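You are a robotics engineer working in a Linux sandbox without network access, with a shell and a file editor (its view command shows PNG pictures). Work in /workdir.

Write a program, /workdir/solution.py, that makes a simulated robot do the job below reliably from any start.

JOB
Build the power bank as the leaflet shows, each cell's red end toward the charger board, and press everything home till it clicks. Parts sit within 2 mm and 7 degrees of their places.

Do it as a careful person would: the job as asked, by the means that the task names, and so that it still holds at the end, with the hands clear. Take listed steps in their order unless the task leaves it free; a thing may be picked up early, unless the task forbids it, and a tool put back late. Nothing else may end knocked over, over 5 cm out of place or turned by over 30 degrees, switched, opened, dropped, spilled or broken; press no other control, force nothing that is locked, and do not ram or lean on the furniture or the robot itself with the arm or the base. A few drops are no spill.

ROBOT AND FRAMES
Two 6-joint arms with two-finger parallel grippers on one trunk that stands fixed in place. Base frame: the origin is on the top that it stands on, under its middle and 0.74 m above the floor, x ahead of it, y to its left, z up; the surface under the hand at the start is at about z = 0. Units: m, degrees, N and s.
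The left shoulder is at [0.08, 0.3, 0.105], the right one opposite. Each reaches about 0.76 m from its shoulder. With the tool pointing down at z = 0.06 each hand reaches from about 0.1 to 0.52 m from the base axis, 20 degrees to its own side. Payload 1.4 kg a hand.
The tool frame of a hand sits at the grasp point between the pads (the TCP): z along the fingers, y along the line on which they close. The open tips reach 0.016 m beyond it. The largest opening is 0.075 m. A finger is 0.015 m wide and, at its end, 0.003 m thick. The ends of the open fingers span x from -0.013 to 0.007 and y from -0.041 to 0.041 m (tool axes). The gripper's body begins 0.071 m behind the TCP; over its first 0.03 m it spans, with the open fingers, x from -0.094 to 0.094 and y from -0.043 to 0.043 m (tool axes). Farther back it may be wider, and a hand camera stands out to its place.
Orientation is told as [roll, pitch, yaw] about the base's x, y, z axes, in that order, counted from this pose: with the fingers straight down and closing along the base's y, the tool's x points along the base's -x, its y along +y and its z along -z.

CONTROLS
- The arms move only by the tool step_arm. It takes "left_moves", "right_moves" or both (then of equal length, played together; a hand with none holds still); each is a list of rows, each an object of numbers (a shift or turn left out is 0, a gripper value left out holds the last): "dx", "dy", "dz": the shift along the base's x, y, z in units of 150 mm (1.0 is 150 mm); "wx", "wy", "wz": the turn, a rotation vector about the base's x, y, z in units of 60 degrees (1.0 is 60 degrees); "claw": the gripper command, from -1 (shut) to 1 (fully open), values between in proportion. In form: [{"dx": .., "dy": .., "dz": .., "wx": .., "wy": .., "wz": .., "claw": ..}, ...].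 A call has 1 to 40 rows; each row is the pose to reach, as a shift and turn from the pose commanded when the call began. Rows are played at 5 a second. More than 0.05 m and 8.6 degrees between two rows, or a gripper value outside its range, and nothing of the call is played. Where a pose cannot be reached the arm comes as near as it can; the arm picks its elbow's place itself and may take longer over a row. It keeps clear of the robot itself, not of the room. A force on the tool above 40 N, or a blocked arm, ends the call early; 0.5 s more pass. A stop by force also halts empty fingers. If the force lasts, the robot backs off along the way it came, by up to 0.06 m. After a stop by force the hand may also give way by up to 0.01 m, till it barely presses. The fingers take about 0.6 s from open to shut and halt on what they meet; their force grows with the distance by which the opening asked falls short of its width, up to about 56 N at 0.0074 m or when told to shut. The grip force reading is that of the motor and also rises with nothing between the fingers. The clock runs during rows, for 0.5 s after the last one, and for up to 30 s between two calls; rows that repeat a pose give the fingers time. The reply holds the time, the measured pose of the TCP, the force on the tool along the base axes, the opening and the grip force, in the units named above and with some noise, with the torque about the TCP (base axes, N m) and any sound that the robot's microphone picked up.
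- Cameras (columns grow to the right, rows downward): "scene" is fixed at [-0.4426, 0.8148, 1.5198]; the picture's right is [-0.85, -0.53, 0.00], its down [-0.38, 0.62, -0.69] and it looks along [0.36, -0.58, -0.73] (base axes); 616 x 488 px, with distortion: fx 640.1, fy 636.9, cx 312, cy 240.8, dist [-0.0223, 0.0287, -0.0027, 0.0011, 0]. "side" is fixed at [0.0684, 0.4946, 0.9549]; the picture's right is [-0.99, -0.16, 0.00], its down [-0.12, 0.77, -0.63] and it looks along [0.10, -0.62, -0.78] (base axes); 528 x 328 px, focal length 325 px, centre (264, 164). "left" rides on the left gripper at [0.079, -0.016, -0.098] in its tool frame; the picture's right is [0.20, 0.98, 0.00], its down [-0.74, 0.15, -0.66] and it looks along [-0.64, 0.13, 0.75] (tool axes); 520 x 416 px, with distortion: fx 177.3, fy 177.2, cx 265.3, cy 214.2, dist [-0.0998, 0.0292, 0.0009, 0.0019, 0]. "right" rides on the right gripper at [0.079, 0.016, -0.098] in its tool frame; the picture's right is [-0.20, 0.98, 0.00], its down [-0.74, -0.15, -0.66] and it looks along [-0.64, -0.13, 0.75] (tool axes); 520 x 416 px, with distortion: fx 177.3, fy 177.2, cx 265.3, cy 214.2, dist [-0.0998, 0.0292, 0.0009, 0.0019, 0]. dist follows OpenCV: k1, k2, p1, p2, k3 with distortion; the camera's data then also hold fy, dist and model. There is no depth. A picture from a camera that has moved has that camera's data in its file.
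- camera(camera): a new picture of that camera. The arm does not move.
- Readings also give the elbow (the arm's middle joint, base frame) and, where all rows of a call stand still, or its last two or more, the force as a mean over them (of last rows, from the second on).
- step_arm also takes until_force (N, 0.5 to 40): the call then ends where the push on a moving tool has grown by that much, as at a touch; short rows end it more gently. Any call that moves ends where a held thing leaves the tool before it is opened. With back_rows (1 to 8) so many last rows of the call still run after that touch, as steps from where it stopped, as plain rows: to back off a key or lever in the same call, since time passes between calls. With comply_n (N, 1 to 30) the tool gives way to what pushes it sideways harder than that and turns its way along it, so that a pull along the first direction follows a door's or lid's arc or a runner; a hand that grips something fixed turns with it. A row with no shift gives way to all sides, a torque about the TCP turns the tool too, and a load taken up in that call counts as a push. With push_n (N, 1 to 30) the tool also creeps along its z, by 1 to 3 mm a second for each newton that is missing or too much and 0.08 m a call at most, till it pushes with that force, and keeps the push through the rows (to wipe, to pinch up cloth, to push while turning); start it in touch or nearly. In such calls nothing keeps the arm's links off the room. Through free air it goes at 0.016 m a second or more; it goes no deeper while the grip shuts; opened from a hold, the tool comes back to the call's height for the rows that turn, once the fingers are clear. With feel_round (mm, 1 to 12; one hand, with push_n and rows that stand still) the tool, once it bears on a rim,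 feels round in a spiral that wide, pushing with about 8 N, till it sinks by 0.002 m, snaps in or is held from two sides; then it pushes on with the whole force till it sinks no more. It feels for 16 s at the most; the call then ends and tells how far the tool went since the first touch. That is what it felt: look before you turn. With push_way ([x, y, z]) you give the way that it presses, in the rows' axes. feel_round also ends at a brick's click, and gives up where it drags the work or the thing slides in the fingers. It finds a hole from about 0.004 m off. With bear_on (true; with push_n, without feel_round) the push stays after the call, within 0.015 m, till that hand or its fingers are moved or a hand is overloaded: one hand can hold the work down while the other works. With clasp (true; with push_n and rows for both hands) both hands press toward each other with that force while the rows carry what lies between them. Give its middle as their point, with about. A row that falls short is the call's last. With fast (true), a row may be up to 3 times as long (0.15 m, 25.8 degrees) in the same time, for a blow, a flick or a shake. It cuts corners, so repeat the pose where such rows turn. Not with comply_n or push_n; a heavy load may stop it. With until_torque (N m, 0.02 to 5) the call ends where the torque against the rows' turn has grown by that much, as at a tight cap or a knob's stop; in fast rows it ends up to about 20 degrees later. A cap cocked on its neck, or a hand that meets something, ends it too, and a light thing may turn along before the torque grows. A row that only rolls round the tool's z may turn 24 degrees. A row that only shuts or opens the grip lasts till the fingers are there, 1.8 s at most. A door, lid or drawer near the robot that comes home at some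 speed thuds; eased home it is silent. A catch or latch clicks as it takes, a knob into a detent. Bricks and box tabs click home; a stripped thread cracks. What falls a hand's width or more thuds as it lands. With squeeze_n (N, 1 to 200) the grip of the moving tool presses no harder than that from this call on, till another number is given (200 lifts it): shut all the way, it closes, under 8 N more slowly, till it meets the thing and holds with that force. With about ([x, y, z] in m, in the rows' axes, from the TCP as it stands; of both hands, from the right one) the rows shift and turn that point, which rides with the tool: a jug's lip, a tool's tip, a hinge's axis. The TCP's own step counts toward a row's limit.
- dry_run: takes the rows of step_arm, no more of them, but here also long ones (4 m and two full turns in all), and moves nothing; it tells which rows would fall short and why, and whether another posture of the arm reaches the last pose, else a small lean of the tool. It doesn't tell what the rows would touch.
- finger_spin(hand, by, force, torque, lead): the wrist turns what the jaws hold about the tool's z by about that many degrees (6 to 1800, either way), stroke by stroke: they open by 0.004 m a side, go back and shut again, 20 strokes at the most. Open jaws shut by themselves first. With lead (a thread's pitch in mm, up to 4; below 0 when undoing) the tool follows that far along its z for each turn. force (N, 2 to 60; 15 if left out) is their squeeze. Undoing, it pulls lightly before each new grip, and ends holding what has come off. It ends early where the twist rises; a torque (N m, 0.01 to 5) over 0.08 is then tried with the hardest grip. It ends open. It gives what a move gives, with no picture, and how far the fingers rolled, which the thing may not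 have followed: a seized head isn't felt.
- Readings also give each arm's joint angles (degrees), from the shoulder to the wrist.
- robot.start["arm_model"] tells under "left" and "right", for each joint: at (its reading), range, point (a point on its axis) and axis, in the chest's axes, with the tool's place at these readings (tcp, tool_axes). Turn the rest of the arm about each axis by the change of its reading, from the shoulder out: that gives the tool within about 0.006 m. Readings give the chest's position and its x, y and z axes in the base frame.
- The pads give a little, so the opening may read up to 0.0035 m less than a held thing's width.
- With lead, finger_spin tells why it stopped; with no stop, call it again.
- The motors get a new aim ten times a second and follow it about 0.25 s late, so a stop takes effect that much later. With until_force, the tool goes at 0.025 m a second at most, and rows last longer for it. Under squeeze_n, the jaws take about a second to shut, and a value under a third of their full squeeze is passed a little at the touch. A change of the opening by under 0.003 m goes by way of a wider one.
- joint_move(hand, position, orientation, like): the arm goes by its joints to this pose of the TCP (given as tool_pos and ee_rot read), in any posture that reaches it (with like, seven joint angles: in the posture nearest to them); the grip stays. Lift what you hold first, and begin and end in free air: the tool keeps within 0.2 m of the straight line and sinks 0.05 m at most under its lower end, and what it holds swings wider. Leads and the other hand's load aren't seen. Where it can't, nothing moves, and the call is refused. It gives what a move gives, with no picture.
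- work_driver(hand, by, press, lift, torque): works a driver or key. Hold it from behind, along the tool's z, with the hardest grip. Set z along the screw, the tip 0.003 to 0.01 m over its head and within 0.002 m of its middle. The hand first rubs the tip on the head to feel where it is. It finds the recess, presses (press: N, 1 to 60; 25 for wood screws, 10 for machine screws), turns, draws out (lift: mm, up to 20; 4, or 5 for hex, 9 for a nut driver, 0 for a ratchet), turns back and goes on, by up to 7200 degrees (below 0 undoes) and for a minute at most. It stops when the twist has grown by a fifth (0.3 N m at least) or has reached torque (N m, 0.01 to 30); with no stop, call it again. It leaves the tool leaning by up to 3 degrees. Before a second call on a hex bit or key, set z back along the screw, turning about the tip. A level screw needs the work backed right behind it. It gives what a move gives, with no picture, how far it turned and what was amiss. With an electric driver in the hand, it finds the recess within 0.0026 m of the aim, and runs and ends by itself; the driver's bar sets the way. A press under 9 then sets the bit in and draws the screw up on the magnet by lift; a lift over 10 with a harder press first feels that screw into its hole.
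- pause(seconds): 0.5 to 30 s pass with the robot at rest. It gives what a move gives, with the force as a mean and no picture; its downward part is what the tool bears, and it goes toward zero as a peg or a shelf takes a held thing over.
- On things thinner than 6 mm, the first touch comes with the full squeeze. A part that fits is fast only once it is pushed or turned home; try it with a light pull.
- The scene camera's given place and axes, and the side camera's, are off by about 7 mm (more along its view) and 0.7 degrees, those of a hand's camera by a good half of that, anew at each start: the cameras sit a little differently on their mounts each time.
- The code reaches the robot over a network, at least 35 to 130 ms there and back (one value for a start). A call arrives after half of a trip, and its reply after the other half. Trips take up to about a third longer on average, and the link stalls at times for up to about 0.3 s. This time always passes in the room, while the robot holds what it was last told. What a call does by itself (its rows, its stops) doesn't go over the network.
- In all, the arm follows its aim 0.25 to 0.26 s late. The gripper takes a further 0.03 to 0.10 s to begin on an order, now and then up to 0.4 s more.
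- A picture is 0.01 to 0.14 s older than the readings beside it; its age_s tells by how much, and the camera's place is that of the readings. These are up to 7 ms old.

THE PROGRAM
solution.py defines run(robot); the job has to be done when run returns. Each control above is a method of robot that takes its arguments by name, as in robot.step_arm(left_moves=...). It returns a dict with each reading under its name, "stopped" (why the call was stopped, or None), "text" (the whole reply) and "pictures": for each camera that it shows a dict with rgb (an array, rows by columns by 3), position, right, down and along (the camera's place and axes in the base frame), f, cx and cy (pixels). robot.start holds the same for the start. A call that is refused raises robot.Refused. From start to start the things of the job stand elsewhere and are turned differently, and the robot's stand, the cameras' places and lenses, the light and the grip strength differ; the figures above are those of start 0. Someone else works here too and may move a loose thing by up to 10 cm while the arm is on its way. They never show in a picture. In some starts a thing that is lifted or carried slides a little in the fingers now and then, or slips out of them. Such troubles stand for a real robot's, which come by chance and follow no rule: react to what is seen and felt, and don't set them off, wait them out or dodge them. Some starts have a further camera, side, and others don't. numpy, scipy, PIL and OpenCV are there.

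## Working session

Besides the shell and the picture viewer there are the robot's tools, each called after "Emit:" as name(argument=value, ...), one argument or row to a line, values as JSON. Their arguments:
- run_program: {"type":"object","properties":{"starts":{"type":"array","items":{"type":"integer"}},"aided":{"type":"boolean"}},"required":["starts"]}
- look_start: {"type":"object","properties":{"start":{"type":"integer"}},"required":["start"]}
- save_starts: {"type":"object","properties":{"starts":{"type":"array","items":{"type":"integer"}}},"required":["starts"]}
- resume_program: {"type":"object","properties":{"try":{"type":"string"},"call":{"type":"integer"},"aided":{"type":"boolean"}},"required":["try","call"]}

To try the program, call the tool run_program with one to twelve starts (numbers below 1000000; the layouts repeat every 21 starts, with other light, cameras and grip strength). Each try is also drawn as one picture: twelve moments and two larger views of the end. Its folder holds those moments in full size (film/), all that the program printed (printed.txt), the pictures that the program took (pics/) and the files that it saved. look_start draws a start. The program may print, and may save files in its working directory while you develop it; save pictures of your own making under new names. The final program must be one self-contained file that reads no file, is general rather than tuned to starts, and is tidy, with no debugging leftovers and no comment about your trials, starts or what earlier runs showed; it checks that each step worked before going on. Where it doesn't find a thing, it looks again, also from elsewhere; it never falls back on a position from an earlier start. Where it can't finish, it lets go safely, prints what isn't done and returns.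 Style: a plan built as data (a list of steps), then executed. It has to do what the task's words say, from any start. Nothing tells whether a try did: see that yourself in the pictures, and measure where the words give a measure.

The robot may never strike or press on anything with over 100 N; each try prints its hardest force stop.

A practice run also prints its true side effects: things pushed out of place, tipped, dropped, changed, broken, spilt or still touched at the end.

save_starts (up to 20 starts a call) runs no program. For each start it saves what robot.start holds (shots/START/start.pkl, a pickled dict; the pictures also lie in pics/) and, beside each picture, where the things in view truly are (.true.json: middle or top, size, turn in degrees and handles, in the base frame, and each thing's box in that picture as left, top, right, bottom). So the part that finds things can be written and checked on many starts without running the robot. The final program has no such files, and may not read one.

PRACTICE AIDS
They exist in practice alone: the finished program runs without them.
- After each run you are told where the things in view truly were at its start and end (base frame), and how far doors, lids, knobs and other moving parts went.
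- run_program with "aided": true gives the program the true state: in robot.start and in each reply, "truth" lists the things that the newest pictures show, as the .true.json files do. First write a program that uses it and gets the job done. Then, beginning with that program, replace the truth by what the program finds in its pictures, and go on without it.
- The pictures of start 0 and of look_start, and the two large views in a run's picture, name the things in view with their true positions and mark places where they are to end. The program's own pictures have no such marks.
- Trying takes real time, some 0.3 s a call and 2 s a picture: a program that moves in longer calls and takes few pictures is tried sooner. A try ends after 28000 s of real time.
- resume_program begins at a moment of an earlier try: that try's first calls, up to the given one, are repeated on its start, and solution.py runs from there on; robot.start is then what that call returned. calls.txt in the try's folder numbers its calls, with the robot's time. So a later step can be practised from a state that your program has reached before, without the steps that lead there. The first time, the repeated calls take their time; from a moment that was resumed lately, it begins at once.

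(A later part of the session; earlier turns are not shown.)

```bash
cd /workdir && python w/sum.py 35 2>&1 | head -200 && wc -l src/*.py
```

```text
== start 0 steps 0 calls 165 sim 167

== start 1 steps 1 calls 134 sim 222
  1 holding: 125:put_down; 125:there is no room to lay the board down; 126:put_down; 126:there is no room to lay the board down; 127:put_down; 127:there is no room to lay the board down; 128:put_down; 128:there is no room to lay the board down; 129:put_down; 129:there is no room to lay the board down; 130:put_down; 130:there is no room to la
== start 2 steps 15 calls 1266 sim 1412
  11 right cell: 574:put_down
  12 left cell: 646:no cell is to be seen; 684:no cell is to be seen; 722:no cell is to be seen; 760:no cell is to be seen; 798:no cell is to be seen; 836:no cell is to be seen; 874:no cell is to be seen; 912:no cell is to be seen; FAILED
  15 lid shell: 1005:find_shell; 1011:find_shell; 1017:find_shell; 1017:the shell is not seen from over the seat; 1021:the lid is not where it was gripped; 1031:gone; 1067:no lid is to be seen; 1105:no lid is to be seen; 1144:no lid is to be seen; 1182:no lid is to be seen; 1220:no lid is to be seen; 1258:no lid is to be seen; FAILED
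== start 6 steps 0 calls 180 sim 172

== start 7 steps 1 calls 118 sim 119
  1 holding: 82:there is no clear way; 87:there is no clear way; 92:there is no clear way; 97:there is no clear way; 102:there is no clear way; 107:there is no clear way; 112:there is no clear way; 117:there is no clear way; FAILED
== start 9 steps 1 calls 98 sim 195
  1 holding: 84:put_down; 84:there is no room to lay the board down; 85:put_down; 85:there is no room to lay the board down; 88:put_down; 88:there is no room to lay the board down; 90:put_down; 90:there is no room to lay the board down; 92:put_down; 92:there is no room to lay the board down; 93:put_down; 93:there is no room to lay the board 
== start 10 steps 7 calls 384 sim 528
  3 display shell: 180:put_down
  7 holding: 354:there is no clear way; 358:there is no clear way; 363:there is no clear way; 367:there is no clear way; 371:there is no clear way; 375:there is no clear way; 379:there is no clear way; 383:there is no clear way; FAILED
== start 13 steps 10 calls 1230 sim 1577
  2 button cap: 151:find_shell; 160:gone; 160:examine; 196:no cap is to be seen; 235:no cap is to be seen; 273:no cap is to be seen; 311:no cap is to be seen; 349:no cap is to be seen; 387:no cap is to be seen; 426:no cap is to be seen; FAILED
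  6 black strip: 582:the black strip does not go in; 598:the black strip does not go in; 608:the black strip does not go in; 642:find_shell; 657:examine; 720:no black strip was found that can be reached; 788:no black strip was found that can be reached; 856:no black strip was found that can be reached; 927:no black strip was found that can be re
  10 holding: 1084:the cell does not go in; 1111:find_shell; 1117:examine; 1144:the cell does not go in; 1161:the cell does not go in; 1181:the cell does not go in; 1200:the cell does not go in; 1216:the cell does not go in; 1228:the cell does not go in; FAILED
== start 14 steps 8 calls 465 sim 683
  3 display shell: 193:the display does not go in
  4 red strip: 254:the red strip does not go in
  8 holding: 412:there is no clear way; 417:there is no clear way; 439:there is no clear way; 444:there is no clear way; 449:there is no clear way; 454:there is no clear way; 459:there is no clear way; 464:there is no clear way; FAILED
== start 15 steps 15 calls 1241 sim 1669
  4 red strip: 225:the red strip does not go in
  6 black strip: 324:the black strip does not go in
  14 second strap: 689:find_shell; 695:examine; 743:no strap was found that can be reached; 795:no strap was found that can be reached; 845:no strap was found that can be reached; 895:no strap was found that can be reached; 945:no strap was found that can be reached; 995:no strap was found that can be reached; 1045:no strap was found that can be r
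  15 holding: 1071:find_shell; 1077:find_shell; 1083:find_shell; 1083:the shell is not seen from over the seat; 1093:find_shell; 1099:find_shell; 1105:find_shell; 1105:the shell is not seen from over the seat; 1115:find_shell; 1121:find_shell; 1127:find_shell; 1127:the shell is not seen from over the seat; 1137:find_shell; 1143:find_shell; 11
== start 17 steps 10 calls 592 sim 968
  9 left cell: 388:there is no clear way
  10 holding: 467:the cell does not go in; 483:the cell does not go in; 494:the cell does not go in; 513:the cell does not go in; 532:the cell does not go in; 551:the cell does not go in; 571:the cell does not go in; 591:the cell does not go in; FAILED
== start 20 steps 15 calls 746 sim 1145
  3 display shell: 166:the display has moved; 177:gone
  10 middle cell: 488:put_down
  12 left cell: 598:put_down
  15 holding: 716:there is no clear way; 720:there is no clear way; 724:there is no clear way; 728:there is no clear way; 732:there is no clear way; 736:there is no clear way; 740:there is no clear way; 744:there is no clear way; FAILED
  117 src/a_geom.py
  250 src/b_shapes.py
  256 src/c_vision.py
  210 src/d_arm.py
  114 src/e_kit.py
  112 src/f_room.py
  122 src/g_grips.py
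  298 src/h_bench.py
  317 src/i_work.py
   41 src/j_plan.py
 1837 total
```

```bash
cd /workdir && cat src/a_geom.py src/b_shapes.py
```

```text
"""Builds the power bank with the right arm, guided by its hand camera.

Lengths are in mm and angles in degrees. A pose is a 4 x 4 matrix. The hand's frame is the
tool's, moved out to the middle between the fingertips. A part's frame lies in the middle of
its underside and has the shell's axes once the part is seated; the shell's x runs from the
board to the far end.
"""
import contextlib
import functools
import itertools
from dataclasses import dataclass, field

import cv2
import numpy as np
from scipy.spatial import ConvexHull
from scipy.spatial.transform import Rotation


class Trouble(Exception):
    """An attempt did not come off; the step may be tried again."""


class Unreachable(Trouble):
    """The arm cannot get to a pose; it has not moved."""


# ---------------------------------------------------------------- poses

def frame(origin=(0, 0, 0), turn=(0, 0, 0)):
    """The pose with this origin and this rotation vector."""
    pose = np.eye(4)
    pose[:3, :3] = cv2.Rodrigues(np.radians(np.array(turn, float)))[0]
    pose[:3, 3] = origin
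    return pose


def from_axes(origin, x, y, z):
    u, _, v = np.linalg.svd(np.array([x, y, z], float).T)
    pose = frame(origin)
    pose[:3, :3] = u @ v
    return pose


def inverse(pose):
    out = np.eye(4)
    out[:3, :3] = pose[:3, :3].T
    out[:3, 3] = -pose[:3, :3].T @ pose[:3, 3]
    return out


def carry(pose, points):
    return np.asarray(points, float) @ pose[:3, :3].T + pose[:3, 3]


def nudged(pose, step):
    """The pose shifted by step[:3] and turned about its own origin by step[3:], in outer axes."""
    out = frame(turn=step[3:]) @ pose
    out[:3, 3] = pose[:3, 3] + step[:3]
    return out


def offset(pose, origin):
    """The step that takes origin to pose; undoes nudged."""
    turn = Rotation.from_matrix(pose[:3, :3] @ origin[:3, :3].T).as_rotvec(degrees=True)
    return np.r_[pose[:3, 3] - origin[:3, 3], turn]


def raised(pose, height):
    return frame((0, 0, height)) @ pose


def levelled(pose, height=0):
    return frame((*pose[:2, 3], height), (0, 0, heading(pose[:3, 0])))


def length(vectors):
    return np.linalg.norm(vectors, axis=-1)


def unit(vectors):
    vectors = np.asarray(vectors, float)
    return vectors / np.maximum(length(vectors), 1e-12)[..., None]


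def heading(vector):
    return np.degrees(np.arctan2(vector[1], vector[0]))


def direction(angle):
    return np.array([np.cos(np.radians(angle)), np.sin(np.radians(angle)), 0])


def wrapped(angle):
    return (angle + 180) % 360 - 180


def angle_between(a, b):
    return np.degrees(np.arccos(np.clip(unit(a) @ unit(b), -1, 1)))


def first(items):
    return items[0]


def either_way(angles):
    return sorted({side * angle for angle in angles for side in (-1, 1)})


def spread(*deviations):
    return np.diag(np.square(deviations, dtype=float))


UP = np.array([0, 0, 1.0])
DOWN = frame(turn=(0, 180, 0))
TIP = frame((0, 0, 16))


# ---------------------------------------------------------------- shapes

# For each colour, the mix of red, green and blue that rises at an edge into it.
TINTS = {
    'white': (1, 0, 0), 'black': (-0.6, -0.8, -0.6), 'green': (-0.8, 1, -0.4),
    'red': (1, -1, 0), 'orange': (0.8, -0.2, -0.6), 'yellow': (0.5, 0.3, -0.8),
    'blue': (-0.7, -0.5, 1.1), 'cyan': (-0.3, 0.4, 0.4), 'gap': (0.7, 0, -1.1),
    'silver': (0.5, 0, 0.5), 'circuit': (-1, 1.2, -0.5), 'peg': (0.5, -1.5, 0), 'plus': (1, -1, 0),
}
COLOURS, TINT_TABLE = list(TINTS), np.array(list(TINTS.values()))


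@dataclass
class Edges:
    """Points on edges, each with the way along the edge, the way into its colour, and that colour."""
    points: np.ndarray
    along: np.ndarray
    inward: np.ndarray
    colours: np.ndarray

    def __getitem__(self, chosen):
        return Edges(*(column[chosen] for column in vars(self).values()))

    def __len__(self):
        return len(self.points)

    @staticmethod
    def joined(pieces):
        return Edges(*(np.concatenate(column) for column in zip(*(vars(p).values() for p in pieces))))


def line(a, b, inward, colour, step=2.0):
    a, b = np.array(a, float), np.array(b, float)
    count = max(1, round(length(b - a) / step))
    points = a + (np.arange(count)[:, None] + 0.5) / count * (b - a)
    return Edges(points, *(np.array([row] * count) for row in (unit(b - a), unit(inward), COLOURS.index(colour))))


def rectangle(x, y, z, colour, step=1.5):
    corners = np.array([(x[0], y[0], z), (x[1], y[0], z), (x[1], y[1], z), (x[0], y[1], z)], float)
    return [line(a + 0.1 * (b - a), b - 0.1 * (b - a), np.cross(UP, b - a), colour, step)
            for a, b in zip(corners, np.roll(corners, -1, 0))]


class Solid:
    """A convex body. Its outline serves to fit poses if it has a colour, or one to stand out against."""

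    def __init__(self, points, colour=None, against=None, step=2.0):
        hull = ConvexHull(np.array(points, float))
        self.corners, self.colour = hull.points[hull.vertices], colour
        self.planes = np.unique(hull.equations.round(5) + 0.0, axis=0)
        self.middle = self.corners.mean(0)
        self.radius = length(self.corners - self.middle).max()
        self.edges = None
        if colour or against:
            touches = np.abs(self.corners @ self.planes[:, :3].T + self.planes[:, 3]) < 0.003
            pieces, faces = [], []
            for i, j in itertools.combinations(range(len(self.corners)), 2):
                normals = self.planes[touches[i] & touches[j], :3]
                if len(normals) == 2:
                    inward = normals.sum(0) * (1 if against else -1)
                    pieces.append(line(self.corners[i], self.corners[j], inward, colour or against, step))
                    faces += [normals] * len(pieces[-1])
            self.edges, self.faces = Edges.joined(pieces), np.array(faces)

    def outline(self, eye):
        facing = np.einsum('nij,nj->ni', self.faces, eye - self.edges.points) > 0
        return self.edges[facing[:, 0] != facing[:, 1]]

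    def distance(self, points):
        return (points @ self.planes[:, :3].T + self.planes[:, 3]).max(-1)

    def crossing(self, eye, points, margin=0.0):
        """How far before each point the ray from the eye enters the body (nan: it does not)."""
        rays = points - eye
        rate = unit(rays) @ self.planes[:, :3].T
        reach = (margin - self.planes[:, 3] - self.planes[:, :3] @ eye) / np.where(rate == 0, 1e-9, rate)
        enter = np.where(rate < 0, reach, 0).max(1)
        leave = np.where(rate >= 0, reach, np.inf).min(1)
        return np.where(leave > enter, length(rays) - enter, np.nan)


def box(x, y, z, colour=None, **options):
    return Solid(list(itertools.product(x, y, z)), colour, **options)


def rod(a, b, radius, colour=None, sides=20, **options):
    a, b = np.array(a, float), np.array(b, float)
    across = np.linalg.svd((b - a)[None])[2][1:]
    ring = np.array([direction(360 * k / sides)[:2] for k in range(sides)]) @ across
    ring *= 2 * radius / (1 + np.cos(np.pi / sides))
    return Solid(np.vstack([a + ring, b + ring]), colour, **options)


def slab(x, y, z, rounding, colour, **options):
    """A plate with rounded corners that reaches x and y to either side."""
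    arc = [rounding * (direction(a)[:2] - 1) + (x, y) for a in (0, 45, 90)]
    return Solid([(u * p[0], v * p[1], h) for p in arc for u in (-1, 1) for v in (-1, 1) for h in z],
                 colour, **options)


class Shape:
    """Solids, with marks: edges on their upper faces, and on the sides that look along x."""

    def __init__(self, solids, marks=(), sides=()):
        self.solids, self.marks, self.sides = solids, list(marks), list(sides)
        self.corners = np.vstack([s.corners for s in solids])
        self.middle = (self.corners.min(0) + self.corners.max(0)) / 2
        self.radius = length(self.corners - self.middle).max()

    def edges(self, eye):
        """The edges that can be seen from the eye, which is given in the shape's frame."""
        pieces = [m[m.points[:, 2] < eye[2]] for m in self.marks]
        pieces += [m[np.sign(m.points[:, 0]) * unit(eye - m.points)[:, 0] > 0.25] for m in self.sides]
        for solid in self.solids:
            if solid.edges is not None:
                outline = solid.outline(eye)
                beside = outline.points - 0.4 * outline.inward
                for other in self.solids:
                    if other is not solid and solid.colour and other.colour == solid.colour:
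                        free = np.isnan(other.crossing(eye, beside))
                        outline, beside = outline[free], beside[free]
                pieces.append(outline)
        edges = Edges.joined(pieces)
        return edges[~self.hides(eye, edges.points, -0.15)]

    def hides(self, eye, points, margin):
        hidden = np.zeros(len(points), bool)
        for solid in self.solids:
            hidden |= solid.crossing(eye, points, margin) > 0
        return hidden

    def distance(self, points):
        return np.min([solid.distance(points) for solid in self.solids], 0)


def finger_points(side, opening):
    """A finger's front and back corners, inside and outside, at its tip, its knee and its root."""
    levels = ((0, 7, -6.9, 0, 2.8), (-26.7, 6.9, -29, 1.3, 7.7), (-51, 7.1, -49.6, 2.5, 17.7))
    return np.array([[(x, side * (opening / 2 + y), z) for x in (front, back) for y in (inner, outer)]
                     for z, front, back, inner, outer in levels])


def finger_edges(opening):
    """The fingers' outline as the hand camera sees it, when nearly shut or fully open."""
    pieces = []
    for side in (-1, 1):
        tip, knee, root = finger_points(side, opening)
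        inner = 2 if side < 0 or opening > 55 else 0
        for a, b, start, end, inward, step in (
                (tip[1], knee[1], 0.15, 0.85, (0, -side, 0), 2), (knee[1], root[1], 0.1, 1, (0, -side, 0), 2),
                (tip[0], tip[1], 0.35, 0.65, (-1, 0, 0), 0.2), (tip[inner], root[inner], 0.1, 0.8, (0, side, 0), 3)):
            pieces.append(line(a + start * (b - a), a + end * (b - a), inward, 'black', step))
    return Edges.joined(pieces)


def finger_skin(side):
    """Points all over a finger of the shut hand, a little longer and thicker than it looks."""
    corners = finger_points(side, 0)
    corners[:, 1::2, 1] += 0.7 * side
    rings = [np.array([np.interp(depth, -corners[:, 0, 2], column) for column in corners.reshape(3, 12).T]).reshape(4, 3)
             for depth in np.r_[0:12:1.5, 12:52:3]]
    return np.vstack([np.linspace(ring[k], ring[k + 2], int(length(ring[k + 2] - ring[k]) / 2.5) + 2)
                      for ring in rings for k in (0, 1)]) + (0, 0, 1.8)


SKIN = {side: finger_skin(side) for side in (-1, 1)}
FINGERS = {side: Shape([Solid(finger_points(side, 0)[k:k + 2].reshape(-1, 3)) for k in (0, 1)])
           for side in (-1, 1)}
GRIPPER = Shape([box((-70, 8), (-62, 62), (-130, -51))])


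PLUS_SIGNS = np.array([(x, y, 3.9) for x in (-47, 23.2) for y in (-22.05, 0, 22.05)])


def shell_shape():
    solids = [box((-89, 89), (-34, 34), (0, 3.9)),
              box((-60.5, -58.5), (-32, 32), (0, 15.8))]
    marks = []
    for s in (-1, 1):
        solids += [box((-53, 81), (9.9 * s, 12.1 * s), (0, 10.7)), box((-89, 89), (32 * s, 34 * s), (0, 24)),
                   box((87 * s, 89 * s), (-34, 34), (0, 24))]
        for edge, inward in ((0, -s), (2, s)):
            marks.append(line((s * (89 - edge), -29, 24), (s * (89 - edge), 29, 24), (inward, 0, 0), 'white'))
            marks += [line((a, s * (34 - edge), 24), (b, s * (34 - edge), 24), (0, inward, 0), 'white', 2.5)
                      for a, b in ((-84, -31), (-11, 39), (59, 84))]
        marks.append(line((s - 59.5, -28, 15.8), (s - 59.5, 28, 15.8), (-s, 0, 0), 'white', 3.5))
        for middle, arm in itertools.product(PLUS_SIGNS, map(direction, range(0, 360, 90))):
            side = s * np.cross(UP, arm)
            marks.append(line(middle + 1.5 * arm + 0.6 * side, middle + 2.5 * arm + 0.6 * side, -side, 'plus'))
    return Shape(solids, marks)


def board_shape():
    sockets = [((-11.3, 2.1), (14.45, 27.3)), ((-11.3, 2.1), (-27.3, -14.45))]
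    solids = [box((-11.6, 11.6), (-30, 30), (0, 1.6), 'circuit'),
              rod((5.35, -11.35, 1.6), (5.35, -11.35, 8), 1.6, 'peg', 8, step=1.2)]
    solids += [box(x, y, (1.6, 7.3)) for x, y in sockets]
    for s in (-1, 1):
        solids += [box((7.35 * s, 8.3 * s), (-6.8, 12.8), (1.6, 3.1), 'peg'),
                   box((-7.8, 7.8), (3 + 9.3 * s, 3 + 10.3 * s), (1.6, 3.1), 'peg')]
    return Shape(solids, [edge for x, y in sockets for edge in rectangle(x, y, 7.3, 'silver', 2.5)])


def display_shape():
    bars = [rectangle((-4.55, 4.55), (y - 1.15, y + 1.15), 15.2, 'cyan') for y in (-5.45, -1.82, 1.82, 5.45)]
    return Shape([box((-7, 7), (-9, 9), (0, 15.2), 'black', step=1.2)], sum(bars, []))


def strip_shape(colour):
    brows = [line((1.5 * s, -30, 17), (1.5 * s, 30, 17), UP, colour, 3) for s in (-1, 1) if colour != 'black']
    return Shape([box((-1.5, 1.5), (-31, 31), (0, 17), colour)], sides=brows)


def black_faces():
    """The black strip's dark faces with their light contacts; the rest of it is as grey as its tray."""
    marks = []
    for x, s in itertools.product((-1.5, 1.5), (-1, 1)):
        marks += [line((x, s, 17), (x, 30 * s, 17), -UP, 'black', 3), line((x, 13 * s, 0), (x, 30 * s, 0), UP, 'black', 3),
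                  line((x, 31 * s, 2), (x, 31 * s, 15), (0, -s, 0), 'black', 2.5)]
        marks += [line((x, 6 * s, 8.7 + 1.6 * up), (x, 16 * s, 8.7 + 1.6 * up), up * UP, 'black', 2.5) for up in (-1, 1)]
        for y, angles in ((0, (45, 75)), (22.1, (0, 30, 60, 90, 120, 140))):
            for angle in either_way(angles):
                out = np.roll(direction(angle), 1) * (1, s, 1)
                point, along = np.array((1.2 * x, y * s, 8.7)) + 5 * out, np.cross(out, (1, 0, 0))
                marks.append(line(point - along, point + along, out, 'black'))
    return Shape([box((-1.5, 1.5), (-31, 31), (0, 17))], sides=marks)


def strap_shape():
    wedges = [Solid([(x, y + w * s, z) for x in (-7, 7) for s in (-1, 1) for w, z in ((1.5, 0), (4.7, 4.4))], 'orange')
              for y in (-11, 11)]
    return Shape([box((-7, 7), (-34, 34), (4.4, 6), 'orange')] + wedges)


def lid_shape():
    return Shape([slab(89, 34, (3, 5.4), 4.3, 'blue', step=3), box((-86.5, 86.5), (-31.5, 31.5), (1, 3))],
                 rectangle((-81.5, -65.7), (-6.8, 12.4), 5.4, 'gap'))


SHAPES = {
    'shell': shell_shape(), 'board': board_shape(), 'display': display_shape(),
    'strap': strap_shape(), 'lid': lid_shape(),
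    'cap': Shape([rod((0, 0, 0), (0, 0, 15), 4, 'blue')]),
    'cell': Shape([rod((-22.5, 0, 0), (32.6, 0, 0), 8.9, 'green'), rod((-31.7, 0, 0), (-22.5, 0, 0), 9, 'red')]),
    'red strip': strip_shape('red'), 'yellow strip': strip_shape('yellow'), 'black strip': strip_shape('black'),
}
LOOKS = {**SHAPES, 'black strip': black_faces()}
```

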